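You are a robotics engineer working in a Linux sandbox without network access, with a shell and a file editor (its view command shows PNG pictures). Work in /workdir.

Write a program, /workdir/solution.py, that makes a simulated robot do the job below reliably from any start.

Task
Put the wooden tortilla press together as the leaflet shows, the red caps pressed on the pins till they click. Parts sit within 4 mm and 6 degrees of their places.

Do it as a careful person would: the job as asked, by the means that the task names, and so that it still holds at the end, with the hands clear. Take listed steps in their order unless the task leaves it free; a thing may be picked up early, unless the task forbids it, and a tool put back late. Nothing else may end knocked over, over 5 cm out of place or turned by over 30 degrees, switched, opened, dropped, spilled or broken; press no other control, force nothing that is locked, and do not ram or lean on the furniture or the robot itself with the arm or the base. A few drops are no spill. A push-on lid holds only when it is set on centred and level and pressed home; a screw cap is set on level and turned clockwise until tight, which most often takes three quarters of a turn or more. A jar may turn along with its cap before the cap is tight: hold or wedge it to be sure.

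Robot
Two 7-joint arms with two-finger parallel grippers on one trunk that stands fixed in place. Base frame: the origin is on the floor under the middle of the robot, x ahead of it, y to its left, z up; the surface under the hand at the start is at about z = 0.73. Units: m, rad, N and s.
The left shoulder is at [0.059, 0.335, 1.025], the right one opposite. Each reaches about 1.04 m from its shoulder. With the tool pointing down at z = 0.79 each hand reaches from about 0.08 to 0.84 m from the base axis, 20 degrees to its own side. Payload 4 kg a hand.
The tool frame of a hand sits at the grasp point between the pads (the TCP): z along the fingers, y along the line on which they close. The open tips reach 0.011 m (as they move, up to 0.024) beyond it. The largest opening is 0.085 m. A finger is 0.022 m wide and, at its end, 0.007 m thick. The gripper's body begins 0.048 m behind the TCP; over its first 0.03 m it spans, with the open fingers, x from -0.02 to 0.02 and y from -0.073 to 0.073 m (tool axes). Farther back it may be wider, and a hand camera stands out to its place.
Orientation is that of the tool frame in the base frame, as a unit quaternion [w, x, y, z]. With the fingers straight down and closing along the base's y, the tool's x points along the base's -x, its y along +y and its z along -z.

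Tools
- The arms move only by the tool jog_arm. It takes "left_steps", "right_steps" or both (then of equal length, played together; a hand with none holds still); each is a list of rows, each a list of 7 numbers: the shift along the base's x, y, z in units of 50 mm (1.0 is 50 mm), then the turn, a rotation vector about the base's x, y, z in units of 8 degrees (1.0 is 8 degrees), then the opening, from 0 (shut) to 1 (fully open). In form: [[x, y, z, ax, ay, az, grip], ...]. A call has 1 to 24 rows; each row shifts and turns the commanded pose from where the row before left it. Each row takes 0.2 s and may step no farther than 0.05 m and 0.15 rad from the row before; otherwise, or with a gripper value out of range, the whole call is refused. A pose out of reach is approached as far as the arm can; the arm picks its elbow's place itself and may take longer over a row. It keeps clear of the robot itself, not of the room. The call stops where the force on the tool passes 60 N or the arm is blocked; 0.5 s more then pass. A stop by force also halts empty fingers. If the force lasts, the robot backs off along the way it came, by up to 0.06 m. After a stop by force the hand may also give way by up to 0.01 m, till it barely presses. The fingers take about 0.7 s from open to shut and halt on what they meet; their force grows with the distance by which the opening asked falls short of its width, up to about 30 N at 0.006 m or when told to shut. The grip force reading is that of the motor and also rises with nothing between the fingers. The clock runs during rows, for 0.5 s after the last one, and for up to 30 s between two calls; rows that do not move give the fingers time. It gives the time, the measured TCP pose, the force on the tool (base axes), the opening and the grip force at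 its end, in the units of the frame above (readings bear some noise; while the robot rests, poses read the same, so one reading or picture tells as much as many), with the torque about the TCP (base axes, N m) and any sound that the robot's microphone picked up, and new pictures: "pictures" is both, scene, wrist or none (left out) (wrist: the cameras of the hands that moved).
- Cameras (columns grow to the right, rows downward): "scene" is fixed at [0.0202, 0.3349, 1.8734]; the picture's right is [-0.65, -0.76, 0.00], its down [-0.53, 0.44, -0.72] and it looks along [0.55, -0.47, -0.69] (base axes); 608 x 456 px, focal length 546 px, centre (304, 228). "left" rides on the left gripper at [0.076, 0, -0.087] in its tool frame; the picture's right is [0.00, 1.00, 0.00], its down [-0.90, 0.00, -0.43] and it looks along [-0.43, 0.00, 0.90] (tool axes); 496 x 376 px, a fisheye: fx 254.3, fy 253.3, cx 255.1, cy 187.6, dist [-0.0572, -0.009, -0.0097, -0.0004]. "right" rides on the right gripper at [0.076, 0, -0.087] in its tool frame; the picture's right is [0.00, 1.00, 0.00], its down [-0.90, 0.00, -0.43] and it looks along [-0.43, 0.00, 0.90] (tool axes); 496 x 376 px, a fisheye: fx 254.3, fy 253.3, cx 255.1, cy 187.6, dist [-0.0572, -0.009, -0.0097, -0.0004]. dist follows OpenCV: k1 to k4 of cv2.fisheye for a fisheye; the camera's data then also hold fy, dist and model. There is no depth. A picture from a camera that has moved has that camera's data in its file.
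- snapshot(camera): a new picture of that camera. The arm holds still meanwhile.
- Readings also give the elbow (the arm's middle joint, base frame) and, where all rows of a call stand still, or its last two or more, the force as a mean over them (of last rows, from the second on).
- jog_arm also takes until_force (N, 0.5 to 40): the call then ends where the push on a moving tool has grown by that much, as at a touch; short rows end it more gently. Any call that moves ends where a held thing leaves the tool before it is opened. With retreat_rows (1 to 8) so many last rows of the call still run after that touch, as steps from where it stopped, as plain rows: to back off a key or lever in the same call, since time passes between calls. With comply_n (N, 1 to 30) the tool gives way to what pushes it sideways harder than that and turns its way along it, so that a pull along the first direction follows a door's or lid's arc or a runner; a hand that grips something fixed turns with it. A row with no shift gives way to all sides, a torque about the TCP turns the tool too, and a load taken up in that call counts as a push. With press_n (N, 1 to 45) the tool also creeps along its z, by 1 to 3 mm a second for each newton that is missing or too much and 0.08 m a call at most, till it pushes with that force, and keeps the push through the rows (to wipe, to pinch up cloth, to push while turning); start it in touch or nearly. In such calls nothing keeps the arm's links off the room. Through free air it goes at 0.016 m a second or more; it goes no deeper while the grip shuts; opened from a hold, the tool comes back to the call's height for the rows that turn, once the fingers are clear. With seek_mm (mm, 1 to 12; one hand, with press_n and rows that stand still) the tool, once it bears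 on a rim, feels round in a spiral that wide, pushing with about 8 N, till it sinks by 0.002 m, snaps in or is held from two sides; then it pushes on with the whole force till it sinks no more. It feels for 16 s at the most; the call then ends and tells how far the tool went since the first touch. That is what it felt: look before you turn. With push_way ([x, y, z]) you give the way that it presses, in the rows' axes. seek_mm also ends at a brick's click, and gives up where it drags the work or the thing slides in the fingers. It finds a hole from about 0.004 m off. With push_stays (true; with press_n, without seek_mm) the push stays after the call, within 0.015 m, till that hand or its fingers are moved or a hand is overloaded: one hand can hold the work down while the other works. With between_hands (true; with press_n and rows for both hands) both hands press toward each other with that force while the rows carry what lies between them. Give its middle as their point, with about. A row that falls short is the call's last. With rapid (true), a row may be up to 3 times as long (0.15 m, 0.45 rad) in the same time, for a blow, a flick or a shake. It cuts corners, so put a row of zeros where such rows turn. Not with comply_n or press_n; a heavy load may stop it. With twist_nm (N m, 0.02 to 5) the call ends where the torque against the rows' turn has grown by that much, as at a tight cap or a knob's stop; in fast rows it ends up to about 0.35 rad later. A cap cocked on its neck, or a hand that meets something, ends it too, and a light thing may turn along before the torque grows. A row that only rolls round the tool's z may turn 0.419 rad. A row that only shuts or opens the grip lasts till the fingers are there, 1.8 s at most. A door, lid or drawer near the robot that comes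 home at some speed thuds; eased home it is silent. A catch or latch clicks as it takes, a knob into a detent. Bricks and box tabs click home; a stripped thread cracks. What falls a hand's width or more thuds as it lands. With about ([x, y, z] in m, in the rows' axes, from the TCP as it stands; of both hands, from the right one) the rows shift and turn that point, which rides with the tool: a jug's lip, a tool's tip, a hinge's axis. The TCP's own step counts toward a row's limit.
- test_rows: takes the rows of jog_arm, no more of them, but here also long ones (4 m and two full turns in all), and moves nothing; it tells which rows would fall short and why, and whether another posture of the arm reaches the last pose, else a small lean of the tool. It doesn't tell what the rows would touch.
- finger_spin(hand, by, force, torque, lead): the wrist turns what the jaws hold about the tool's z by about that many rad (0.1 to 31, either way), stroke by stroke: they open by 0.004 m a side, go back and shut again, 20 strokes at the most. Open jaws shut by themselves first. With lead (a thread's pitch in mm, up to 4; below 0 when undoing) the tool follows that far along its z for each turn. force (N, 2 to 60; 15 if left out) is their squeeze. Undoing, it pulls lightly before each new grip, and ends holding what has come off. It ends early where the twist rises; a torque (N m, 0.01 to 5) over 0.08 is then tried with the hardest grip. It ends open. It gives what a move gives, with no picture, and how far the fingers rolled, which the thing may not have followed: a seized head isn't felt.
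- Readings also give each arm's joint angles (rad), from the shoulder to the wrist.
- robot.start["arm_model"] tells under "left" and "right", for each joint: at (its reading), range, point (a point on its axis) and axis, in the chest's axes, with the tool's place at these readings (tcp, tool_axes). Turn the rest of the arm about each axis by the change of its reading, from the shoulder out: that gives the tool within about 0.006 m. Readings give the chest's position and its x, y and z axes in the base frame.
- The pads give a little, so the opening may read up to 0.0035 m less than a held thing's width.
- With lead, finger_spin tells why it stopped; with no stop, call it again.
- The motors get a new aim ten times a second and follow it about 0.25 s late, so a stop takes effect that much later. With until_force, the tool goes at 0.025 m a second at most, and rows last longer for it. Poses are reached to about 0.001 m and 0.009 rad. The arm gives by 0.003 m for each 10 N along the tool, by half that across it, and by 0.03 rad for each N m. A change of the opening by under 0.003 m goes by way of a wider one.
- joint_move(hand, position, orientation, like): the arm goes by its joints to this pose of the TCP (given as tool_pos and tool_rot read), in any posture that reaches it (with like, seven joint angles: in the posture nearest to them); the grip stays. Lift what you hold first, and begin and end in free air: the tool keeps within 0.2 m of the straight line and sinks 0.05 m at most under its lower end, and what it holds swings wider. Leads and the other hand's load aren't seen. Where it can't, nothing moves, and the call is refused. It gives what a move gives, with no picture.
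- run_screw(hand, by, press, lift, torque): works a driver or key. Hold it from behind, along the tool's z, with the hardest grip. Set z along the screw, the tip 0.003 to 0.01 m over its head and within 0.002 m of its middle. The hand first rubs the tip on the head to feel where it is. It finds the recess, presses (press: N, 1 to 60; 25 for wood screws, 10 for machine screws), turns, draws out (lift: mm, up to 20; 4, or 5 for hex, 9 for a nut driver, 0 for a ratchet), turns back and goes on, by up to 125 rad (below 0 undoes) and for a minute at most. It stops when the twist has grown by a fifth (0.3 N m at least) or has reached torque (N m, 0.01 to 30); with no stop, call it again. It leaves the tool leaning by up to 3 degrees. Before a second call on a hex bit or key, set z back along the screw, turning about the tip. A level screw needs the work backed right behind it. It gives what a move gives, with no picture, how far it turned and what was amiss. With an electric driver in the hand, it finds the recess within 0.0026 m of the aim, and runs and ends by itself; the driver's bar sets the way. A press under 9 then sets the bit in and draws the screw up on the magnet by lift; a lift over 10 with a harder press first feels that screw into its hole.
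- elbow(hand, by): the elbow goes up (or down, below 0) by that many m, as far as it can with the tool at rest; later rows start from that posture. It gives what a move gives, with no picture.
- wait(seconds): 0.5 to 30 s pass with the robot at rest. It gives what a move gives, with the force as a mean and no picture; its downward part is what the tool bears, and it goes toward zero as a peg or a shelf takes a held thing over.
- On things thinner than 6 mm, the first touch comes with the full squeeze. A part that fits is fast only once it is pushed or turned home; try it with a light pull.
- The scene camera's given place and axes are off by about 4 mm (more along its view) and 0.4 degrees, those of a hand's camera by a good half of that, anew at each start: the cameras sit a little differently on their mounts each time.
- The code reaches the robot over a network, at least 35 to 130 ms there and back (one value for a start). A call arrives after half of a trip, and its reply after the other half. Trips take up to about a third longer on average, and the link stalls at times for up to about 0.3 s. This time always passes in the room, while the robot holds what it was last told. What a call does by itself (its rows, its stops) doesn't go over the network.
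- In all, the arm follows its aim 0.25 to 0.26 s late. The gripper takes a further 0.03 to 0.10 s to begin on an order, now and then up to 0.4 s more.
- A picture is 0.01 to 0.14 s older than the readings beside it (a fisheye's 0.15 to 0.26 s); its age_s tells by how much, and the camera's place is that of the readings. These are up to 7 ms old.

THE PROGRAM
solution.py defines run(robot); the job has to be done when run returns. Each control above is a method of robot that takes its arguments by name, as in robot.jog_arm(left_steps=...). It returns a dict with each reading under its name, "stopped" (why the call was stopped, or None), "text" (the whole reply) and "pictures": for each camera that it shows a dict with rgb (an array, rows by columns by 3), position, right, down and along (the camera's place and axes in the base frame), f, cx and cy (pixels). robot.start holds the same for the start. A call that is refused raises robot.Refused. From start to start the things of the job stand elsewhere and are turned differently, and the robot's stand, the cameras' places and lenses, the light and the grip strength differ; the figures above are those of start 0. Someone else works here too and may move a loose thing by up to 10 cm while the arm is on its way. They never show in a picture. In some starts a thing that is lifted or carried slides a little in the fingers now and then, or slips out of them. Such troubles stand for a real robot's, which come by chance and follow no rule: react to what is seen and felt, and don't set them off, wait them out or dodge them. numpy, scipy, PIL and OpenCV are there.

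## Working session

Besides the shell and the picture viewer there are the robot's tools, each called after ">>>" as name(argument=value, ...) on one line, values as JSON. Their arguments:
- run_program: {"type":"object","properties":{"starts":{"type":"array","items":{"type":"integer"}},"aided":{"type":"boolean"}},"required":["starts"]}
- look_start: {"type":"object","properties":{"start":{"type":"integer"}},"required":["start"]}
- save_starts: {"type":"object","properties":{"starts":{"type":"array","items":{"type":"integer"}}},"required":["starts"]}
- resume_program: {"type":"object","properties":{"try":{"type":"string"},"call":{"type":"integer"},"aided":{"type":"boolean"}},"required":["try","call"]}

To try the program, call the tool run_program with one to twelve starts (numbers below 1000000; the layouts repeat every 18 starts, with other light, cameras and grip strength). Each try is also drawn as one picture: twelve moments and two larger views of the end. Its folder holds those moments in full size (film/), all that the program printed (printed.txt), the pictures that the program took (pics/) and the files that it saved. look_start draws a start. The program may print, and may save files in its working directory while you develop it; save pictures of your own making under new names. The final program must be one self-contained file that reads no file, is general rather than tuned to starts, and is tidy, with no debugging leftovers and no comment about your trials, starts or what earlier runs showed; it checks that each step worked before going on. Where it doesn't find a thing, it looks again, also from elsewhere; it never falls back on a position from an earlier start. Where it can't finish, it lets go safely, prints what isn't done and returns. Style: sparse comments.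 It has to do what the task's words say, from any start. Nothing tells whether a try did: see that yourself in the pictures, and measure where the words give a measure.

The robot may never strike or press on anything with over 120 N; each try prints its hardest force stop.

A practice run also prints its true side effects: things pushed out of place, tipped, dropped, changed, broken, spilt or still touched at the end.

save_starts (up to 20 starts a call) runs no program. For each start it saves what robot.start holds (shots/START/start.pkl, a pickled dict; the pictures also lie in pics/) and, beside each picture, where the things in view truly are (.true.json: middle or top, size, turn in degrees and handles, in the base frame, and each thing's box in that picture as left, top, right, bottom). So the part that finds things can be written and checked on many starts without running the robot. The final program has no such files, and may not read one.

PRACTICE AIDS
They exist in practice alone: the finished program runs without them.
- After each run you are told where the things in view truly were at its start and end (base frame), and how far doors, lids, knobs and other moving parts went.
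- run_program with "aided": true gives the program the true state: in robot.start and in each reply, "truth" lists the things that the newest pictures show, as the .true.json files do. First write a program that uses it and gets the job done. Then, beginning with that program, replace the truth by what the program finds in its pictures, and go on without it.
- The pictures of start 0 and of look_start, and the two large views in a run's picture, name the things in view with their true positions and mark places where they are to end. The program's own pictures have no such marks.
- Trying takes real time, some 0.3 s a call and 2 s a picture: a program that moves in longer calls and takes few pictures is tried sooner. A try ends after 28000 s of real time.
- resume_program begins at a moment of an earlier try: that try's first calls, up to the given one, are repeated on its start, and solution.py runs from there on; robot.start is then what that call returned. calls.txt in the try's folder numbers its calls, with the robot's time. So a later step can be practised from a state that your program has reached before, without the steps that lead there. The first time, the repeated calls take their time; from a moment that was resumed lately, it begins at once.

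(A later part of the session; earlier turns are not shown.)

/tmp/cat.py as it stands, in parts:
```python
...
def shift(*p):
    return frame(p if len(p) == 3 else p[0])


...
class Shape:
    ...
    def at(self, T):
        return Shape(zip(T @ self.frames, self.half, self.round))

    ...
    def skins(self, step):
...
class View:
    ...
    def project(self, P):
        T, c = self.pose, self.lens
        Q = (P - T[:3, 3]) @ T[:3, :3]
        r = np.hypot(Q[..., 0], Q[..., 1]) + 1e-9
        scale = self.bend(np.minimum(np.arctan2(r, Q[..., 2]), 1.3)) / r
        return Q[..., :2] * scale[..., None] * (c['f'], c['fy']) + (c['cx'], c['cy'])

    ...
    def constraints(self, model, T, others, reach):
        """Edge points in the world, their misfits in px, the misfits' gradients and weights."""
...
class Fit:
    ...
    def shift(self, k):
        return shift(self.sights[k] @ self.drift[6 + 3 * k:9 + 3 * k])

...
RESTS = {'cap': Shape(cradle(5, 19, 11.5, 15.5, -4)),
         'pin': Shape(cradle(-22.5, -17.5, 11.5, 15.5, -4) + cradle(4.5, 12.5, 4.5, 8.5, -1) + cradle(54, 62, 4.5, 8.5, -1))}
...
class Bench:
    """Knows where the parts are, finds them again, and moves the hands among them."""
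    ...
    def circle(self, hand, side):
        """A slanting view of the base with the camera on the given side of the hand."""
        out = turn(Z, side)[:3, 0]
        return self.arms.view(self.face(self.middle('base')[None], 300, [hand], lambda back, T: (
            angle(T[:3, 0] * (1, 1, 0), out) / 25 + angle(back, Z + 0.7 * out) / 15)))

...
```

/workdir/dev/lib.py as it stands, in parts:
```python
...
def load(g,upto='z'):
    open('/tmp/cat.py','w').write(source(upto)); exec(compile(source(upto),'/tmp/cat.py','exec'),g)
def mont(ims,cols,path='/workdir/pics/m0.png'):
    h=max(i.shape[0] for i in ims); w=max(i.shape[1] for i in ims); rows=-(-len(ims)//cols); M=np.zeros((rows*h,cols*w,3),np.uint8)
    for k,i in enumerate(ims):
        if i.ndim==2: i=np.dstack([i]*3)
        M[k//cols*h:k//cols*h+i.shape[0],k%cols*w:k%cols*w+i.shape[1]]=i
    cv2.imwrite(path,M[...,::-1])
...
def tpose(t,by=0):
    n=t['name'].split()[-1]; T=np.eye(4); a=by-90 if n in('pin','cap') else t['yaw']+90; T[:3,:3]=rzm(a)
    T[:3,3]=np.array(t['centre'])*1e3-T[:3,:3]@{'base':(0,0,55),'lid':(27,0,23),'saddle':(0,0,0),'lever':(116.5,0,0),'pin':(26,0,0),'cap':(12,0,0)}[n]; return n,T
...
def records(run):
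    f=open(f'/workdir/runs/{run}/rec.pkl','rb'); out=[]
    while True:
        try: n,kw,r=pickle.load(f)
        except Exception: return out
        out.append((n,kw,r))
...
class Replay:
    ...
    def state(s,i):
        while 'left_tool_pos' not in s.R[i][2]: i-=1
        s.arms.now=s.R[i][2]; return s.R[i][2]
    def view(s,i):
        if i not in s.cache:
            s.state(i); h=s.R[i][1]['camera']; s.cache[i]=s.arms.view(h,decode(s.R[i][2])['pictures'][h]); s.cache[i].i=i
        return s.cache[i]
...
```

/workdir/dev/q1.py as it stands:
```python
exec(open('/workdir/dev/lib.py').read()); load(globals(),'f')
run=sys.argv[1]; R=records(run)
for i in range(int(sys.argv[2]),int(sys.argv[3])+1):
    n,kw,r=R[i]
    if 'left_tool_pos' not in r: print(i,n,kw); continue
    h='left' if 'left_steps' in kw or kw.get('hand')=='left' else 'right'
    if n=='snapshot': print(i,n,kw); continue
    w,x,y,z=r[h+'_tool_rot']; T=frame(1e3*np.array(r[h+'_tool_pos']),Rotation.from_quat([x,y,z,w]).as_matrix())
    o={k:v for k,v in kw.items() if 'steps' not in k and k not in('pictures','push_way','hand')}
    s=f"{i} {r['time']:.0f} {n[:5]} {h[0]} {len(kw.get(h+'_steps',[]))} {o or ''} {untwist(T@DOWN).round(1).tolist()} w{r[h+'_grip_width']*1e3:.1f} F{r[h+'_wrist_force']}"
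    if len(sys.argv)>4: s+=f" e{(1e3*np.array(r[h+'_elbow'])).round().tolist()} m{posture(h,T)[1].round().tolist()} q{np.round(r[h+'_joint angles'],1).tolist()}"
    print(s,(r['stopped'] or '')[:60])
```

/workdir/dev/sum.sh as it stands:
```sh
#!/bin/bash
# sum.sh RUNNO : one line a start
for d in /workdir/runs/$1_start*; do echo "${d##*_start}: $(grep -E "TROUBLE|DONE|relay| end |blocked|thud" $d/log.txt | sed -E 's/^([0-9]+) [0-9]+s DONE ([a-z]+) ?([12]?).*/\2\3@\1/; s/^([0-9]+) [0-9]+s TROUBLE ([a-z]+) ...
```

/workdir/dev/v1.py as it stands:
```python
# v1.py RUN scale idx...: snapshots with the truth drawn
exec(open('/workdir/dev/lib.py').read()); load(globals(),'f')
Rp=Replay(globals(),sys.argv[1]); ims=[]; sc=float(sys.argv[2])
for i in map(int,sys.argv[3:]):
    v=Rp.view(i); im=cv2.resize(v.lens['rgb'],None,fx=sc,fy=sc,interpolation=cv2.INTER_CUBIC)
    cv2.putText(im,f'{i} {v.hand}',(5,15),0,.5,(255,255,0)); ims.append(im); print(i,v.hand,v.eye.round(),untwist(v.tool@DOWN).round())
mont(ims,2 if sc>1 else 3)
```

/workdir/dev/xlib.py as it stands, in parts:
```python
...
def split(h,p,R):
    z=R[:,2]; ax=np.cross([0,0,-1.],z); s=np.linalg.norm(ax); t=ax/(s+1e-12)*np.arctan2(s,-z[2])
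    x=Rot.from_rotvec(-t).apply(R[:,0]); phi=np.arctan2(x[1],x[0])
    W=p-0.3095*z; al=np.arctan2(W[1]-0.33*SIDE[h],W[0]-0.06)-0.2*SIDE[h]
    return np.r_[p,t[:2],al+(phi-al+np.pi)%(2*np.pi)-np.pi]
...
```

>>> run_program(starts=[0,1,3,5,6,7,8,9,10,11,12,13], aided=true)

```text
start 0: the program ran to its end; ended at 647 s after 295 calls; force stops 0; side effects: none; picture: runs/016_start0/film.png
truly, at the start (base frame, m): wooden press base middle [0.666, -0.024, 0.797], turned -81.0 degrees; wooden press lid middle [0.753, 0.265, 0.765], turned -121.0 degrees; iron saddle middle [0.69, 0.115, 0.752], turned -90.0 degrees; dark press lever middle [0.722, -0.17, 0.762], turned -90.0 degrees; hinge pin middle [0.805, -0.287, 0.762], turned -5.0 degrees; hinge pin middle [0.745, -0.287, 0.762], turned -5.0 degrees; red pin cap middle [0.674, -0.285, 0.762], turned 0.0 degrees; red pin cap middle [0.614, -0.285, 0.762], turned 0.0 degrees; white prep board middle [0.72, -0.025, 0.746], turned -90.0 degrees
truly, at the end (base frame, m): wooden press base middle [0.666, -0.024, 0.797], turned -81.0 degrees; wooden press lid middle [0.692, -0.02, 0.793], turned -81.0 degrees; iron saddle middle [0.681, -0.022, 0.814], turned -81.0 degrees; dark press lever middle [0.667, -0.024, 0.836], turned -81.0 degrees; hinge pin middle [0.779, -0.003, 0.787], turned 9.0 degrees; hinge pin middle [0.552, -0.038, 0.836], turned -171.0 degrees; red pin cap middle [0.559, -0.085, 0.836], turned 9.0 degrees; red pin cap middle [0.786, -0.05, 0.787], turned 9.0 degrees
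truly, parts that move: dial turns from 0 (shut) to 355 (open) degrees: 0 at the start, 0 to 0 on the way, 0 at the end

start 1: the program ran to its end; ended at 884 s after 378 calls; force stops 0; side effects: none; picture: runs/016_start1/film.png
truly, at the start (base frame, m): wooden press base middle [0.491, 0.09, 0.796], turned 2.0 degrees; wooden press lid middle [0.53, 0.411, 0.765], turned 38.0 degrees; iron saddle middle [0.641, 0.2, 0.752], turned 119.0 degrees; dark press lever middle [0.617, -0.096, 0.762], turned -89.0 degrees; hinge pin middle [0.703, -0.211, 0.762], turned -4.0 degrees; hinge pin middle [0.643, -0.212, 0.762], turned -4.0 degrees; red pin cap middle [0.572, -0.212, 0.762], turned 1.0 degrees; red pin cap middle [0.512, -0.213, 0.762], turned 1.0 degrees; white prep board middle [0.612, 0.049, 0.746], turned -89.0 degrees; dial middle [0.54, -0.66, 0.948], turned to 0.0 degrees (shut 0.0, open 355.0); kitchen timer middle [0.54, -0.66, 0.917], turned -100.0 degrees
truly, at the end (base frame, m): wooden press base middle [0.487, 0.088, 0.796], turned -1.0 degrees; wooden press lid middle [0.488, 0.115, 0.791], turned -1.0 degrees; iron saddle middle [0.487, 0.104, 0.812], turned -1.0 degrees; dark press lever middle [0.486, 0.09, 0.834], turned -1.0 degrees; hinge pin middle [0.48, -0.027, 0.834], turned 84.0 degrees; hinge pin middle [0.484, 0.203, 0.785], turned -66.0 degrees; red pin cap middle [0.527, -0.027, 0.835], turned 79.0 degrees; red pin cap middle [0.532, 0.203, 0.786], turned 87.0 degrees; dial middle [0.54, -0.66, 0.948], turned to 0.0 degrees (shut 0.0, open 355.0); kitchen timer middle [0.54, -0.66, 0.917], turned -100.0 degrees
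truly, parts that move: dial turns from 0 (shut) to 355 (open) degrees: 0 at the start, 0 to 0 on the way, 0 at the end

start 3: the program ran to its end; ended at 731 s after 333 calls; force stops 0; side effects: none; picture: runs/016_start3/film.png
truly, at the start (base frame, m): wooden press base middle [0.709, 0.105, 0.797], turned -89.0 degrees; wooden press lid middle [0.719, 0.423, 0.765], turned -37.0 degrees; iron saddle middle [0.691, 0.251, 0.752], turned -111.0 degrees; dark press lever middle [0.609, -0.042, 0.759], turned -99.0 degrees; hinge pin middle [0.799, -0.155, 0.762], turned -4.0 degrees; hinge pin middle [0.739, -0.157, 0.762], turned -4.0 degrees; red pin cap middle [0.668, -0.156, 0.762], turned 1.0 degrees; red pin cap middle [0.608, -0.157, 0.762], turned 1.0 degrees; dial middle [0.64, -0.56, 0.948], turned to 0.0 degrees (shut 0.0, open 355.0); kitchen timer middle [0.64, -0.56, 0.917], turned -100.0 degrees; white prep board middle [0.709, 0.105, 0.746], turned -89.0 degrees
truly, at the end (base frame, m): wooden press base middle [0.71, 0.103, 0.797], turned -90.0 degrees; wooden press lid middle [0.736, 0.103, 0.793], turned -90.0 degrees; iron saddle middle [0.725, 0.103, 0.814], turned -90.0 degrees; dark press lever middle [0.711, 0.104, 0.836], turned -89.0 degrees; hinge pin middle [0.594, 0.107, 0.836], turned -180.0 degrees; hinge pin middle [0.825, 0.108, 0.787], turned -180.0 degrees; red pin cap middle [0.825, 0.06, 0.787], turned 0.0 degrees; red pin cap middle [0.595, 0.06, 0.836], turned 0.0 degrees; dial middle [0.64, -0.56, 0.948], turned to 0.0 degrees (shut 0.0, open 355.0); kitchen timer middle [0.64, -0.56, 0.917], turned -100.0 degrees
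truly, parts that move: dial turns from 0 (shut) to 355 (open) degrees: 0 at the start, 0 to 0 on the way, 0 at the end; kitchen scale tare button slides from 0 (shut) to 2 (open) mm: -0 at the start, -0 to -0 on the way, -0 at the end

start 5: the program ran to its end; ended at 680 s after 292 calls; force stops 0; side effects: none; picture: runs/016_start5/film.png
truly, at the start (base frame, m): wooden press base middle [0.664, 0.073, 0.797], turned -89.0 degrees; wooden press lid middle [0.651, 0.405, 0.765], turned 19.0 degrees; iron saddle middle [0.603, 0.234, 0.752], turned -35.0 degrees; dark press lever middle [0.477, -0.062, 0.754], turned -99.0 degrees; hinge pin middle [0.752, -0.188, 0.762], turned -5.0 degrees; hinge pin middle [0.692, -0.189, 0.762], turned -5.0 degrees; red pin cap middle [0.621, -0.187, 0.762], turned 1.0 degrees; red pin cap middle [0.561, -0.188, 0.762], turned 1.0 degrees; white prep board middle [0.664, 0.073, 0.746], turned -89.0 degrees; dial middle [0.59, -0.61, 0.948], turned to 0.0 degrees (shut 0.0, open 355.0); kitchen timer middle [0.59, -0.61, 0.917], turned -100.0 degrees
truly, at the end (base frame, m): wooden press base middle [0.664, 0.073, 0.797], turned -89.0 degrees; wooden press lid middle [0.691, 0.073, 0.793], turned -90.0 degrees; iron saddle middle [0.679, 0.072, 0.814], turned 90.0 degrees; dark press lever middle [0.665, 0.072, 0.836], turned -89.0 degrees; hinge pin middle [0.779, 0.078, 0.787], turned -179.0 degrees; hinge pin middle [0.549, 0.076, 0.836], turned 0.0 degrees; red pin cap middle [0.779, 0.031, 0.787], turned 1.0 degrees; red pin cap middle [0.549, 0.028, 0.836], turned 0.0 degrees; dial middle [0.59, -0.61, 0.948], turned to 0.0 degrees (shut 0.0, open 355.0); kitchen timer middle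 [0.59, -0.61, 0.917], turned -100.0 degrees
truly, parts that move: dial turns from 0 (shut) to 355 (open) degrees: 0 at the start, 0 to 0 on the way, 0 at the end

start 6: the program ran to its end; ended at 730 s after 337 calls; force stops 0; side effects: none; picture: runs/016_start6/film.png
truly, at the start (base frame, m): wooden press base middle [0.653, 0.024, 0.797], turned -91.0 degrees; wooden press lid middle [0.652, 0.384, 0.765], turned 92.0 degrees; iron saddle middle [0.564, 0.171, 0.752], turned -57.0 degrees; dark press lever middle [0.652, -0.121, 0.762], turned -91.0 degrees; hinge pin middle [0.733, -0.24, 0.762], turned -7.0 degrees; hinge pin middle [0.673, -0.239, 0.762], turned -7.0 degrees; red pin cap middle [0.602, -0.235, 0.762], turned -1.0 degrees; red pin cap middle [0.542, -0.234, 0.762], turned -1.0 degrees; white prep board middle [0.653, 0.024, 0.746], turned -91.0 degrees
truly, at the end (base frame, m): wooden press base middle [0.653, 0.024, 0.797], turned -91.0 degrees; wooden press lid middle [0.68, 0.023, 0.793], turned -92.0 degrees; iron saddle middle [0.668, 0.024, 0.814], turned -92.0 degrees; dark press lever middle [0.655, 0.023, 0.836], turned -91.0 degrees; hinge pin middle [0.538, 0.03, 0.836], turned 179.0 degrees; hinge pin middle [0.769, 0.026, 0.787], turned -1.0 degrees; red pin cap middle [0.768, -0.022, 0.787], turned -1.0 degrees; red pin cap middle [0.537, -0.017, 0.836], turned -1.0 degrees; dial middle [0.59, -0.61, 0.948], turned to 0.0 degrees (shut 0.0, open 355.0); kitchen timer middle [0.59, -0.61, 0.917], turned -100.0 degrees
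truly, parts that move: dial turns from 0 (shut) to 355 (open) degrees: 0 at the start, 0 to 0 on the way, 0 at the end

start 7: the program ran to its end; ended at 737 s after 319 calls; force stops 0; side effects: none; picture: runs/016_start7/film.png
truly, at the start (base frame, m): wooden press base middle [0.712, 0.03, 0.797], turned -90.0 degrees; wooden press lid middle [0.667, 0.357, 0.765], turned 162.0 degrees; iron saddle middle [0.723, 0.164, 0.752], turned 69.0 degrees; dark press lever middle [0.51, -0.203, 0.744], turned -8.0 degrees; hinge pin middle [0.797, -0.232, 0.762], turned -6.0 degrees; hinge pin middle [0.737, -0.232, 0.762], turned -6.0 degrees; red pin cap middle [0.666, -0.23, 0.762], turned 0.0 degrees; red pin cap middle [0.606, -0.23, 0.762], turned 0.0 degrees
truly, at the end (base frame, m): wooden press base middle [0.712, 0.03, 0.797], turned -90.0 degrees; wooden press lid middle [0.738, 0.031, 0.793], turned -90.0 degrees; iron saddle middle [0.727, 0.031, 0.814], turned 89.0 degrees; dark press lever middle [0.51, -0.203, 0.744], turned -8.0 degrees; hinge pin middle [0.797, -0.232, 0.762], turned -1.0 degrees; hinge pin middle [0.827, 0.034, 0.787], turned -179.0 degrees; red pin cap middle [0.827, -0.014, 0.787], turned -1.0 degrees; red pin cap middle [0.606, -0.23, 0.762], turned 0.0 degrees
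truly, parts that move: dial turns from 0 (shut) to 355 (open) degrees: 0 at the start, 0 to 0 on the way, 0 at the end
Not fitted: lever, pin 2, cap 2; the lever cannot be reached.

start 8: the program ran to its end; ended at 723 s after 337 calls; force stops 0; side effects: none; picture: runs/016_start8/film.png
truly, at the start (base frame, m): wooden press base middle [0.705, -0.032, 0.797], turned -91.0 degrees; wooden press lid middle [0.728, 0.298, 0.765], turned 144.0 degrees; iron saddle middle [0.7, 0.113, 0.752], turned 142.0 degrees; dark press lever middle [0.703, -0.177, 0.762], turned -91.0 degrees; hinge pin middle [0.783, -0.296, 0.762], turned -7.0 degrees; hinge pin middle [0.724, -0.294, 0.762], turned -7.0 degrees; red pin cap middle [0.653, -0.29, 0.762], turned -1.0 degrees; red pin cap middle [0.593, -0.289, 0.762], turned -1.0 degrees; white prep board middle [0.705, -0.032, 0.746], turned -91.0 degrees
truly, at the end (base frame, m): wooden press base middle [0.705, -0.032, 0.797], turned -91.0 degrees; wooden press lid middle [0.731, -0.033, 0.793], turned -92.0 degrees; iron saddle middle [0.719, -0.033, 0.814], turned 89.0 degrees; dark press lever middle [0.706, -0.032, 0.836], turned -91.0 degrees; hinge pin middle [0.82, -0.031, 0.787], turned -2.0 degrees; red pin cap middle [0.819, -0.078, 0.787], turned -1.0 degrees; red pin cap middle [0.589, -0.072, 0.836], turned -2.0 degrees
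truly, parts that move: dial turns from 0 (shut) to 355 (open) degrees: 0 at the start, 0 to 0 on the way, 0 at the end

start 9: the program ran to its end; ended at 831 s after 394 calls; force stops 0; side effects: none; picture: runs/016_start9/film.png
truly, at the start (base frame, m): wooden press base middle [0.702, -0.05, 0.797], turned -91.0 degrees; wooden press lid middle [0.701, 0.263, 0.765], turned -132.0 degrees; iron saddle middle [0.752, 0.074, 0.752], turned -81.0 degrees; dark press lever middle [0.702, -0.195, 0.762], turned -91.0 degrees; hinge pin middle [0.784, -0.313, 0.762], turned -6.0 degrees; hinge pin middle [0.724, -0.312, 0.762], turned -6.0 degrees; red pin cap middle [0.653, -0.309, 0.762], turned -1.0 degrees; red pin cap middle [0.593, -0.308, 0.762], turned -1.0 degrees; dial middle [0.64, -0.71, 0.948], turned to 0.0 degrees (shut 0.0, open 355.0); kitchen timer middle [0.64, -0.71, 0.917], turned -100.0 degrees; white prep board middle [0.702, -0.05, 0.746], turned -91.0 degrees
truly, at the end (base frame, m): wooden press base middle [0.702, -0.05, 0.797], turned -91.0 degrees; wooden press lid middle [0.729, -0.05, 0.793], turned -91.0 degrees; iron saddle middle [0.718, -0.049, 0.814], turned -91.0 degrees; dark press lever middle [0.74, -0.232, 0.76], turned -90.0 degrees; hinge pin middle [0.784, -0.313, 0.762], turned -1.0 degrees; hinge pin middle [0.817, -0.047, 0.787], turned -1.0 degrees; red pin cap middle [0.816, -0.095, 0.787], turned -1.0 degrees; red pin cap middle [0.593, -0.308, 0.762], turned -1.0 degrees
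truly, parts that move: dial turns from 0 (shut) to 355 (open) degrees: 0 at the start, 0 to 0 on the way, 0 at the end
Not fitted: lever, pin 2, cap 2; something is in the way of the fingers.

start 10: the program ran to its end; ended at 810 s after 361 calls; force stops 0; side effects: none; picture: runs/016_start10/film.png
truly, at the start (base frame, m): wooden press base middle [0.657, 0.178, 0.797], turned -92.0 degrees; wooden press lid middle [0.588, 0.5, 0.765], turned -171.0 degrees; iron saddle middle [0.54, 0.31, 0.752], turned 37.0 degrees; dark press lever middle [0.655, 0.033, 0.762], turned -92.0 degrees; hinge pin middle [0.735, -0.086, 0.762], turned -7.0 degrees; hinge pin middle [0.675, -0.084, 0.762], turned -7.0 degrees; red pin cap middle [0.604, -0.08, 0.762], turned -2.0 degrees; red pin cap middle [0.544, -0.079, 0.762], turned -2.0 degrees; white prep board middle [0.657, 0.178, 0.746], turned -92.0 degrees; dial middle [0.59, -0.51, 0.948], turned to 0.0 degrees (shut 0.0, open 355.0); kitchen timer middle [0.59, -0.51, 0.917], turned -100.0 degrees
truly, at the end (base frame, m): wooden press base middle [0.657, 0.178, 0.797], turned -92.0 degrees; wooden press lid middle [0.684, 0.178, 0.793], turned -92.0 degrees; iron saddle middle [0.672, 0.177, 0.814], turned 88.0 degrees; dark press lever middle [0.659, 0.178, 0.836], turned -91.0 degrees; hinge pin middle [0.772, 0.178, 0.787], turned 178.0 degrees; red pin cap middle [0.771, 0.131, 0.787], turned -2.0 degrees; red pin cap middle [0.541, 0.138, 0.836], turned -2.0 degrees; dial middle [0.59, -0.51, 0.948], turned to 0.0 degrees (shut 0.0, open 355.0); kitchen timer middle [0.59, -0.51, 0.917], turned -100.0 degrees
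truly, parts that move: dial turns from 0 (shut) to 355 (open) degrees: 0 at the start, 0 to 0 on the way, 0 at the end

start 11: the program ran to its end; ended at 852 s after 391 calls; force stops 0; side effects: none; picture: runs/016_start11/film.png
truly, at the start (base frame, m): wooden press base middle [0.718, 0.168, 0.797], turned -91.0 degrees; wooden press lid middle [0.735, 0.504, 0.765], turned 150.0 degrees; iron saddle middle [0.591, 0.303, 0.752], turned -157.0 degrees; dark press lever middle [0.718, 0.023, 0.762], turned -91.0 degrees; hinge pin middle [0.8, -0.095, 0.762], turned -6.0 degrees; hinge pin middle [0.74, -0.094, 0.762], turned -6.0 degrees; red pin cap middle [0.669, -0.091, 0.762], turned -1.0 degrees; red pin cap middle [0.609, -0.091, 0.762], turned -1.0 degrees; white prep board middle [0.718, 0.168, 0.746], turned -91.0 degrees; dial middle [0.64, -0.51, 0.948], turned to 0.0 degrees (shut 0.0, open 355.0); kitchen timer middle [0.64, -0.51, 0.917], turned -100.0 degrees
truly, at the end (base frame, m): wooden press base middle [0.717, 0.167, 0.797], turned -90.0 degrees; wooden press lid middle [0.743, 0.167, 0.793], turned -90.0 degrees; iron saddle middle [0.732, 0.167, 0.814], turned 91.0 degrees; dark press lever middle [0.718, 0.166, 0.836], turned -90.0 degrees; hinge pin middle [0.832, 0.172, 0.787], turned 0.0 degrees; red pin cap middle [0.832, 0.124, 0.787], turned 0.0 degrees; red pin cap middle [0.602, 0.123, 0.836], turned 0.0 degrees; dial middle [0.64, -0.51, 0.948], turned to 0.0 degrees (shut 0.0, open 355.0); kitchen timer middle [0.64, -0.51, 0.917], turned -100.0 degrees
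truly, parts that move: dial turns from 0 (shut) to 355 (open) degrees: 0 at the start, 0 to 0 on the way, 0 at the end

start 12: the program ran to its end; ended at 681 s after 304 calls; force stops 0; side effects: none; picture: runs/016_start12/film.png
truly, at the start (base frame, m): wooden press base middle [0.607, 0.064, 0.797], turned -90.0 degrees; wooden press lid middle [0.521, 0.359, 0.765], turned 60.0 degrees; iron saddle middle [0.701, 0.181, 0.752], turned -98.0 degrees; dark press lever middle [0.61, -0.081, 0.762], turned -90.0 degrees; hinge pin middle [0.693, -0.197, 0.762], turned -5.0 degrees; hinge pin middle [0.633, -0.198, 0.762], turned -5.0 degrees; red pin cap middle [0.563, -0.196, 0.762], turned 0.0 degrees; red pin cap middle [0.503, -0.196, 0.762], turned 0.0 degrees; white prep board middle [0.607, 0.064, 0.746], turned -90.0 degrees; dial middle [0.54, -0.61, 0.948], turned to 0.0 degrees (shut 0.0, open 355.0); kitchen timer middle [0.54, -0.61, 0.917], turned -100.0 degrees
truly, at the end (base frame, m): wooden press base middle [0.607, 0.064, 0.797], turned -90.0 degrees; wooden press lid middle [0.634, 0.064, 0.793], turned -90.0 degrees; iron saddle middle [0.622, 0.064, 0.814], turned 90.0 degrees; dark press lever middle [0.608, 0.063, 0.836], turned -90.0 degrees; hinge pin middle [0.722, 0.069, 0.787], turned 0.0 degrees; red pin cap middle [0.723, 0.021, 0.787], turned 0.0 degrees; red pin cap middle [0.492, 0.02, 0.836], turned 0.0 degrees; dial middle [0.54, -0.61, 0.948], turned to 0.0 degrees (shut 0.0, open 355.0); kitchen timer middle [0.54, -0.61, 0.917], turned -100.0 degrees
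truly, parts that move: dial turns from 0 (shut) to 355 (open) degrees: 0 at the start, 0 to 0 on the way, 0 at the end

start 13: the program ran to its end; ended at 681 s after 300 calls; force stops 0; side effects: none; picture: runs/016_start13/film.png
truly, at the start (base frame, m): wooden press base middle [0.605, 0.049, 0.797], turned -89.0 degrees; wooden press lid middle [0.594, 0.392, 0.765], turned -25.0 degrees; iron saddle middle [0.471, 0.188, 0.752], turned 140.0 degrees; dark press lever middle [0.608, -0.096, 0.762], turned -89.0 degrees; hinge pin middle [0.693, -0.212, 0.762], turned -5.0 degrees; hinge pin middle [0.633, -0.213, 0.762], turned -5.0 degrees; red pin cap middle [0.562, -0.212, 0.762], turned 1.0 degrees; red pin cap middle [0.502, -0.212, 0.762], turned 1.0 degrees; white prep board middle [0.605, 0.049, 0.746], turned -89.0 degrees
truly, at the end (base frame, m): wooden press base middle [0.605, 0.049, 0.797], turned -89.0 degrees; wooden press lid middle [0.631, 0.049, 0.793], turned -89.0 degrees; iron saddle middle [0.619, 0.049, 0.814], turned 91.0 degrees; dark press lever middle [0.606, 0.048, 0.836], turned -89.0 degrees; hinge pin middle [0.72, 0.055, 0.787], turned 1.0 degrees; red pin cap middle [0.721, 0.008, 0.787], turned 1.0 degrees; red pin cap middle [0.49, 0.005, 0.836], turned 0.0 degrees; dial middle [0.54, -0.66, 0.948], turned to 0.0 degrees (shut 0.0, open 355.0); kitchen timer middle [0.54, -0.66, 0.917], turned -100.0 degrees
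truly, parts that move: dial turns from 0 (shut) to 355 (open) degrees: 0 at the start, 0 to 0 on the way, 0 at the end
```

```bash
cd /workdir; dev/sum.sh 016 | cut -c1-520
```

```text
0: lid@54 pin1@95 cap1@134 saddle@167 lever@209 pin2@253 cap2@293 END 647s 
1: lid@57 pin1@108 [133 it slipped out of fingers] cap1@180 saddle@219 lever@275 pin2@329 cap2@371 END 884s 
10: lid@53 [91 left hand has no clear way] [125 pin moved] pin1@172 cap1@214 saddle@247 lever@282 pin2@319 cap2@357 END 810s 
11: lid@61 [80 pin moved] [115 pin moved] pin1@176 cap1@225 saddle@260 lever@296 pin2@340 cap2@387 END 852s 
12: lid@58 pin1@100 cap1@134 saddle@170 lever@207 pin2@262 cap2@301 END 681s 
13: lid@53 pin1@94 cap1@132 saddle@171 lever@221 pin2@265 cap2@297 END 681s 
3: lid@53 pin1@107 cap1@145 [162 saddle moved] saddle@217 lever@260 pin2@297 cap2@330 END 731s 
5: lid@53 pin1@102 cap1@141 saddle@185 lever@220 pin2@257 cap2@289 END 680s 
6: lid@56 pin1@97 cap1@135 [160 fingers missed part] saddle@209 lever@248 pin2@297 cap2@334 END 730s 
7: lid@55 pin1@115 cap1@157 saddle@191 [200 lever cannot be reached] [216 lever cannot be reached] [234 lever cannot be reached] [254 lever cannot be reached] [272 lever cannot be reached] [287 lever cannot be reached] [305 lever cannot be reached] END 737s 
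8: relay@28 lid@71 pin1@111 cap1@150 [164 saddle moved] saddle@215 lever@254 pin2@295 cap2@335 END 723s 
9: lid@59 pin1@97 cap1@136 saddle@167 [184 lever moved] [230 something is in way of fingers] [261 something is in way of fingers] [289 something is in way of fingers] [314 something is in way of fingers] [345 something is in way of fingers] [379 something is in way of fingers] END 831s 
```

```bash
cd /workdir; ls runs/016_start7 runs/016_start7/film; du -sh runs; df -h . | tail -1; awk '$1>=191 && $1<=200' runs/016_start7/log.txt | cut -c1-170 | tail -5;  awk '$1>=180 && $1<=232' runs/016_start9/log.txt | grep -v "fit " | cut -c1-170 | tail -22
```

```text
runs/016_start7:
calls.txt
film
film.png
fits.pkl
log.txt
pics
printed.txt
rec.pkl
solution.py
state_cap1.pkl
state_lever.pkl
state_lid.pkl
state_pin1.pkl
state_saddle.pkl

runs/016_start7/film:
00_0s.png
01_29s.png
02_80s.png
03_113s.png
04_145s.png
05_184s.png
06_237s.png
07_298s.png
08_373s.png
09_493s.png
10_613s.png
11_737s.png
1.1G	runs
/dev/vda        252G  2.5G   79G   3% /
191 440s STEP lever
191 440s misfit lever [-100.7, -350.1, -90.9] [-2.1, -0.6, 82.6]
200 464s fit lever n445 e0.90 w0.85 c0.82 each[0.97, 0.84] (510.3,-203.2,744.3) yaw 82.1 pitch -0.8 roll 0.6 ERR(0.3,-0.2,0.3) 0.1 tilt 1 False
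200 464s located lever (510.3,-203.2,744.3) yaw 82.1 pitch -0.8 roll 0.6 ERR(0.3,-0.2,0.3) 0.1 tilt 1
200 464s TROUBLE lever the lever cannot be reached
184 396s TROUBLE lever the lever is not where it was
190 408s located base (702.3,-49.3,797.7) yaw -0.9 pitch 0.1 roll 0.1 ERR(0.3,0.7,0.7) 0.1 tilt 0
197 422s search lever n348 e0.76 w0.06 c0.64 each[0.64, 0.82] (788.9,-233.7,751.2) yaw 0.6 pitch -5.4 roll -1.6 ERR(48.9,-1.7,-8.8) 0.6 tilt 17 2
203 436s search lever n467 e0.62 w0.58 c0.68 each[0.61, 0.64] (739.6,-229.4,758.7) yaw -0.5 pitch -0.2 roll -5.8 ERR(-0.4,2.6,-1.3) -0.5 tilt 17 7
210 459s search lever n465 e0.71 w0.70 c0.69 each[0.69, 0.74] (739.8,-231.5,760.6) yaw 0.0 pitch -1.0 roll 14.2 ERR(-0.2,0.5,0.6) 0.0 tilt 17 4
215 473s search lever n371 e0.83 w0.83 c0.74 each[0.85, 0.8] (739.9,-232.8,760.3) yaw 0.0 pitch -1.0 roll 18.3 ERR(-0.1,-0.8,0.3) 0.0 tilt 17 5
220 485s located lever (739.4,-231.8,760.1) yaw 0.0 pitch -1.0 roll 16.8 ERR(-0.6,0.2,0.1) 0.0 tilt 17
220 485s plan lever right 1.0 [109.6, 0.0, 16.5, -0.0, -10.0, -0.0] [0.0, 0.0, 0.0] [0.0, 0.0, 0.0]
230 509s ! jog_arm stopped in row 10 (right hand): the force on the tool changed by as much as was asked; the []
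230 509s TROUBLE lever something is in the way of the fingers
```

```bash
cd /workdir; python - <<'E'
import cv2,glob,numpy as np
a=[cv2.imread(sorted(glob.glob(f'runs/016_start{s}/film/*'))[-1]) for s in (7,9)]
print(sorted(glob.glob('runs/016_start7/film/*'))[-3:],a[0].shape)
cv2.imwrite('pics/m0.png',np.hstack([cv2.imread(f'runs/016_start{s}/film.png')[600:,50:590] for s in (7,9)]))
E
```

```text
['runs/016_start7/film/09_493s.png', 'runs/016_start7/film/10_613s.png', 'runs/016_start7/film/11_737s.png'] (400, 640, 3)
```

View /workdir/pics/m0.png

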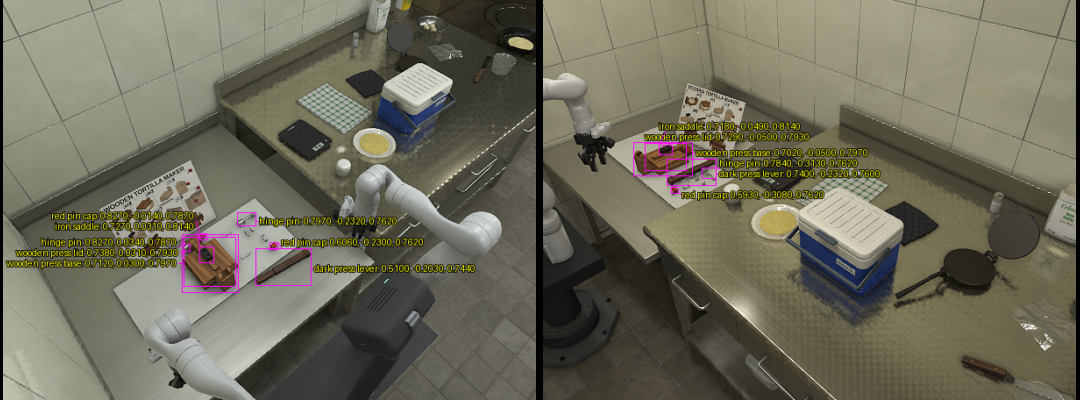

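```bash
cd /workdir; python dev/q1.py 016_start9 221 232 | cut -c1-150; python - <<'E'
exec(open('/workdir/dev/lib.py').read())
R=records('016_start9'); print([i for i,r in enumerate(R) if r[0]=='snapshot' and 210<i<232])
E
```

```text
221 489 jog_a r 10  [449.4, -264.3, 1003.4, -16.1, -4.7, 59.7] w46.8 F[0.0, 0.0, -0.4] 
222 491 jog_a r 9  [301.3, -350.3, 1069.7, 0.1, -0.1, 59.9] w46.8 F[-0.1, 0.2, 0.2] 
223 495 jog_a l 15  [447.6, 183.4, 999.0, -26.5, -9.7, -41.5] w69.6 F[-0.2, 0.2, -0.8] 
224 498 jog_a l 14  [578.7, 36.9, 940.4, -52.0, 0.0, -0.4] w69.6 F[-0.3, -0.1, -0.3] 
225 500 jog_a r 3  [301.6, -350.4, 1069.5, 0.1, -0.0, 59.9] w46.8 F[0.7, -0.2, -0.5] 
226 504 jog_a r 19  [724.9, -249.3, 818.7, 16.8, -8.6, -1.5] w46.8 F[0.5, 0.3, 0.1] 
227 505 elbow r 0 {'by': 0.2} [725.3, -248.9, 819.6, 16.8, -8.8, -1.4] w46.8 F[-0.1, -0.4, -0.2] 
228 snapshot {'camera': 'right'}
229 507 jog_a r 3  [730.3, -248.2, 814.7, 16.8, -8.8, -1.4] w46.8 F[0.8, 0.2, 0.5] 
230 509 jog_a r 11 {'until_force': 6} [732.9, -240.3, 788.1, 16.8, -8.8, -1.4] w46.8 F[0.8, 1.6, 1.0] stopped in row 10 (right hand): the force on the
231 511 jog_a r 4  [726.7, -253.5, 829.8, 16.8, -8.8, -1.4] w46.8 F[-0.5, -0.7, -0.3] 
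232 514 jog_a l 12  [615.6, 10.8, 955.3, -27.5, -15.6, -32.5] w69.6 F[-0.8, -0.1, 0.2] 
[212, 215, 217, 220, 228]
```

```bash
cd /workdir; python dev/v1.py 016_start9 1.3 217 228
```

```text
217 right [ 733. -296. 1048.] [ 679. -275.  944.   13.  -13.    0.]
228 right [ 786. -278.  918.] [ 725. -249.  820.   17.   -9.   -1.]
```

View /workdir/pics/m0.png

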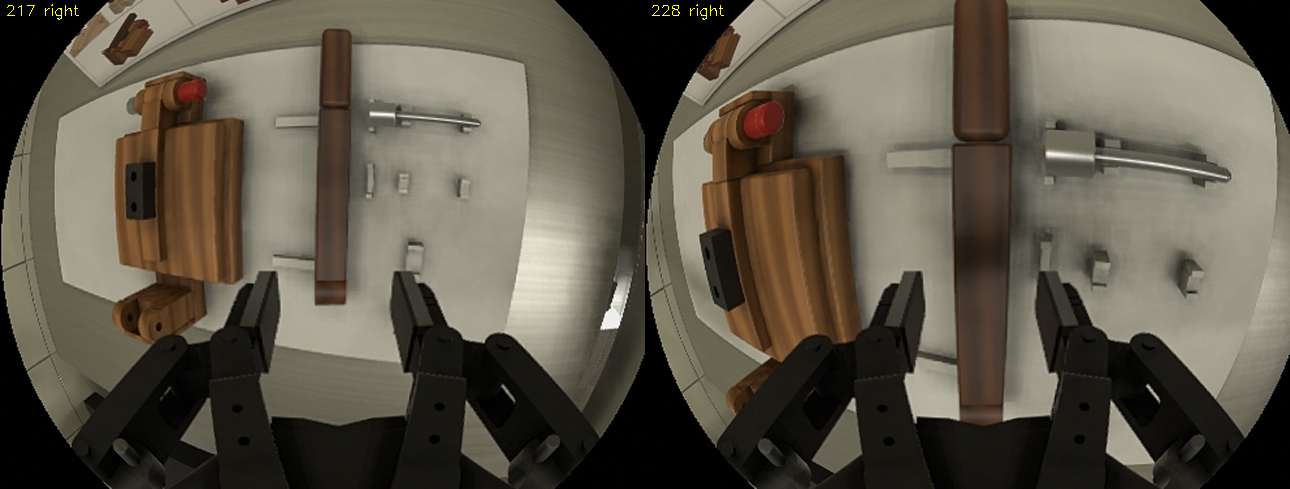

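```bash
cd /workdir; cat >> dev/lib.py <<'E'
def fits(run):
    f=open(f'/workdir/runs/{run}/fits.pkl','rb'); out=[]
    while True:
        try: out.append(pickle.load(f))
        except Exception: return out
E
cat > /tmp/a.py <<'E'
exec(open('/workdir/dev/lib.py').read()); load(globals(),'f')
F=[f for f in fits('016_start9') if f[1]==228][0]; st=F[3]
print(st['floor'],[(k,T[:3,3].round(1)) for k,T in st['rests']]); print({k:T[:3,3].round(1) for k,T in st['at'].items()})
Rp=Replay(globals(),'016_start9'); v=Rp.view(228); im=cv2.resize(v.lens['rgb'],None,fx=4,fy=4,interpolation=cv2.INTER_CUBIC)
for k,T in st['rests']+[('pin',tpose([t for t in Rp.R[228][2]['truth'] if 'hinge' in t['name'] and t['centre'][2]<.77][0],-1)[1])]:
    for P in RESTS[k].at(T).skins(50):
        for u in v.project(P): cv2.circle(im,(int((u[0]+.5)*4),int((u[1]+.5)*4)),2,(0,255,0),-1)
mont([im[300:1000,1100:1900]],1)
E
python /tmp/a.py
```

```text
742.2391170311276 [('pin', array([ 724.2, -286.3,  762.2])), ('cap', array([ 652.8, -296.7,  762.2]))]
{'base': array([702.4, -49.2, 742.7]), 'lid': array([702.9, -49. , 770.6]), 'lever': array([ 622.9, -231.9,  762.3]), 'saddle': array([718. , -48.8, 814.4]), 'cap 1': array([816.8, -82.1, 788.1]), 'cap 2': array([ 592.2, -320.4,  761. ]), 'pin 1': array([817.8, -20.8, 788.2])}
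```

View /workdir/pics/m0.png

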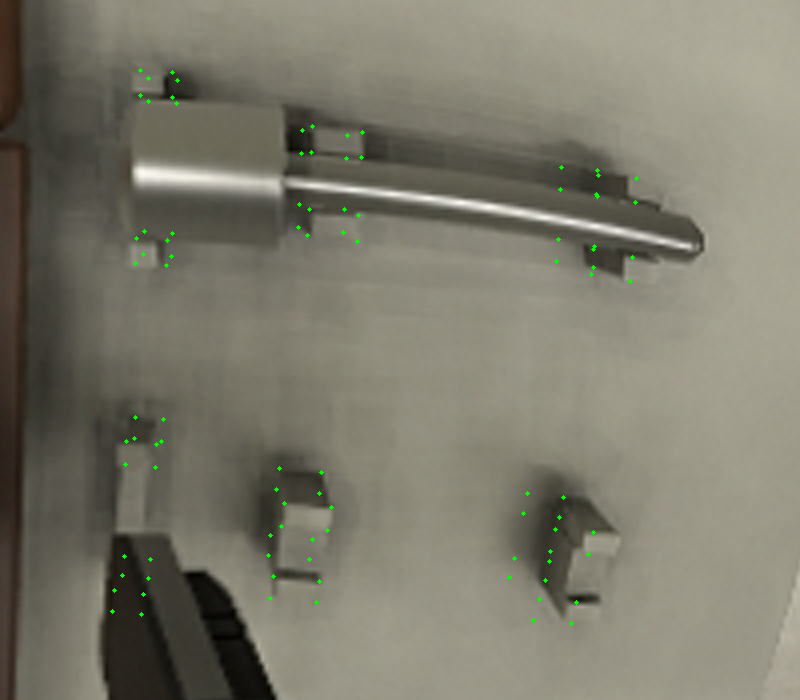

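```bash
cd /workdir; f(){ echo "== $1"; awk -v a=$2 -v b=$3 '$1>=a && $1<=b' runs/016_start$1/log.txt | grep -vE "misfit" | cut -c1-160 | tail -$4; }; f 10 60 91 7; f 10 124 125 2; f 11 80 80 2; f 11 115 115 2; f 3 162 162 2; f 8 164 164 2; f 6 150 160 5;  python dev/q1.py 016_start10 84 92 | cut -c1-110
```

```text
== 10
79 196s fit pin 1 n343 e0.71 w0.58 c0.75 each[0.72, 0.71] (675.3,-86.8,760.4) yaw -91.4 pitch -0.3 roll -0.3 ERR(0.3,-2.8,-1.6) False
79 196s search pin 1 n343 e0.71 w0.58 c0.76 each[0.73, 0.69] (675.3,-87.1,760.0) yaw -91.3 pitch -0.8 roll -0.1 ERR(0.3,-3.1,-2.0) 12
85 210s fit pin 1 n356 e0.57 w0.57 c0.95 each[0.55, 0.6] (675.2,-85.5,760.3) yaw -91.5 pitch -0.6 roll 0.0 ERR(0.2,-1.5,-1.7) False
85 210s fit pin 1 n356 e0.57 w0.57 c0.95 each[0.56, 0.59] (675.2,-85.2,760.6) yaw -91.6 pitch 0.0 roll 0.0 ERR(0.2,-1.2,-1.4) True
85 210s located pin 1 (675.2,-85.2,760.6) yaw -91.6 pitch 0.0 roll -0.0 ERR(0.2,-1.2,-1.4)
85 210s plan pin 1 left 0.2 [-6.4, 0.0, 12.5, -0.0, -10.0, -0.0] [5.0, 0.0, 0.0] [10.0, 0.0, 0.0]
91 234s TROUBLE pin 1 the left hand has no clear way
== 10
125 332s fit pin 1 n170 e0.35 w0.29 c0.92 each[0.36] (676.2,-85.5,760.6) yaw -93.3 pitch 0.0 roll -0.0 ERR(1.2,-1.5,-1.4) True
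125 332s TROUBLE pin 1 the pin is not where it was
== 11
80 183s fit pin 1 n168 e0.42 w0.31 c0.94 each[0.43] (740.1,-96.4,760.8) yaw -90.4 pitch -0.0 roll -0.0 ERR(0.1,-2.4,-1.2) True
80 183s TROUBLE pin 1 the pin is not where it was
== 11
115 264s fit pin 1 n168 e0.43 w0.31 c0.94 each[0.44] (740.7,-95.5,760.8) yaw -90.2 pitch -0.0 roll -0.0 ERR(0.7,-1.5,-1.2) True
115 264s TROUBLE pin 1 the pin is not where it was
== 3
162 377s fit saddle n166 e0.01 w0.01 c0.02 each[0.01] (690.6,249.9,751.5) yaw 161.5 pitch 0.3 roll -0.8 ERR(65.6,22.9,-0.5) 1.5 tilt 0 True
162 377s TROUBLE saddle the saddle is not where it was
== 8
164 376s fit saddle n148 e0.00 w0.01 c0.02 each[0.0] (700.6,113.6,751.1) yaw -128.0 pitch 0.0 roll 0.5 ERR(-76.4,-34.4,-0.9) -0.0 tilt 0 True
164 376s TROUBLE saddle the saddle is not where it was
== 6
155 343s fit saddle n166 e0.86 w0.77 c0.98 each[0.88] (564.6,170.7,752.7) yaw -147.1 pitch -0.2 roll 0.6 ERR(-13.4,-6.3,0.7) 0.9 tilt 0 True
159 350s gripped right 0 [0.4, 0.0, 0.6]
160 351s TROUBLE saddle the fingers missed the part
84 210 jog_a l 13  [609.2, -93.6, 842.1, 31.7, -18.4, -29.1] w40.7 F[-0.2, 0.3, -0.4] 
85 snapshot {'camera': 'left'}
86 215 jog_a r 8  [301.8, -350.4, 1229.1, 0.3, 0.3, -89.9] w85.1 F[0.5, 0.6, 0.7] 
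87 219 jog_a r 18  [387.7, -227.4, 1223.9, 7.7, -4.9, -22.8] w85.1 F[-0.6, -0.1, -0.3] 
88 223 jog_a r 18  [475.8, -105.8, 1221.3, 7.0, -17.0, 44.6] w85.1 F[-0.8, -0.3, -0.2] 
89 228 jog_a r 18  [563.0, 17.2, 1218.3, -5.9, -31.2, 110.2] w85.1 F[0.3, -0.2, -0.6] 
90 232 jog_a r 18  [650.3, 139.5, 1212.6, -39.0, -39.6, 171.0] w85.1 F[-0.5, -1.2, 0.0] 
91 234 jog_a r 10  [666.4, 151.8, 978.4, 39.4, 39.0, -170.9] w85.1 F[-0.3, -0.2, 0.0] 
92 239 jog_a r 7  [601.2, 126.0, 967.6, 19.8, 20.3, -177.7] w85.1 F[-0.7, 0.2, 0.6] 
```

```bash
cd /workdir; cat > dev/v2.py <<'E'
# v2.py RUN:call ... overlay of a logged track fit
exec(open('/workdir/dev/lib.py').read()); load(globals(),'f')
def log(*a): pass
ims=[]
for a in sys.argv[1:]:
    run,i=a.split(':'); i=int(i); Rp=Replay(globals(),run); F=[f for f in fits(run) if f[1]==i and f[0]=='TRACK'][0]
    job=Bench.__new__(Bench); job.__dict__.update(F[3]); job.arms=Rp.arms; v=Rp.view(i); Rp.state(i); name=F[2]
    fit=job.fit(name,[v],flat=True); T=fit.shift(0)@fit.pose; sc=4
    im=cv2.resize(v.lens['rgb'],None,fx=sc,fy=sc,interpolation=cv2.INTER_CUBIC)
    P,off,_,w=v.constraints(fit.model,T,fit.others,1.5); uv=v.project(P)
    for u,o,ww in zip(uv,off,w): cv2.circle(im,(int((u[0]+.5)*sc),int((u[1]+.5)*sc)),1,(0,255,0) if abs(o)<1 and ww>.3 else (255,0,0) if ww>.3 else (0,0,255),-1)
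    c=(uv.mean(0)*sc).astype(int); ims.append(im[max(c[1]-400,0):c[1]+400,c[0]-200:c[0]+200]); print(fit.edges,fit.worst,fit.drift.round(1),job.floor)
mont(ims,3)
E
python dev/v2.py 016_start10:125 016_start11:80 016_start11:115; grep -h " floor " runs/016_*/log.txt | cut -d' ' -f4 | tr '\n' ' '
```

```text
0.35543308459173295 0.2848661034056276 [ 2.3 -0.9  0.   0.  -0.  -1.3 -1.1 -0.   0.1] 740.6439141319763
0.45427682333261327 0.4365966471072595 [-0.3  0.4  0.   0.  -0.   0.1 -0.5 -0.   0. ] 740.7754634525296
0.4192526582920336 0.2927157050954489 [-0.2 -1.4  0.  -0.   0.   0.5 -0.4  0.  -0. ] 740.7754634525296
741.7 740.6 740.6 740.8 742.3 742.2 742.2 742.3 742.9 742.3 742.0 742.2 
```

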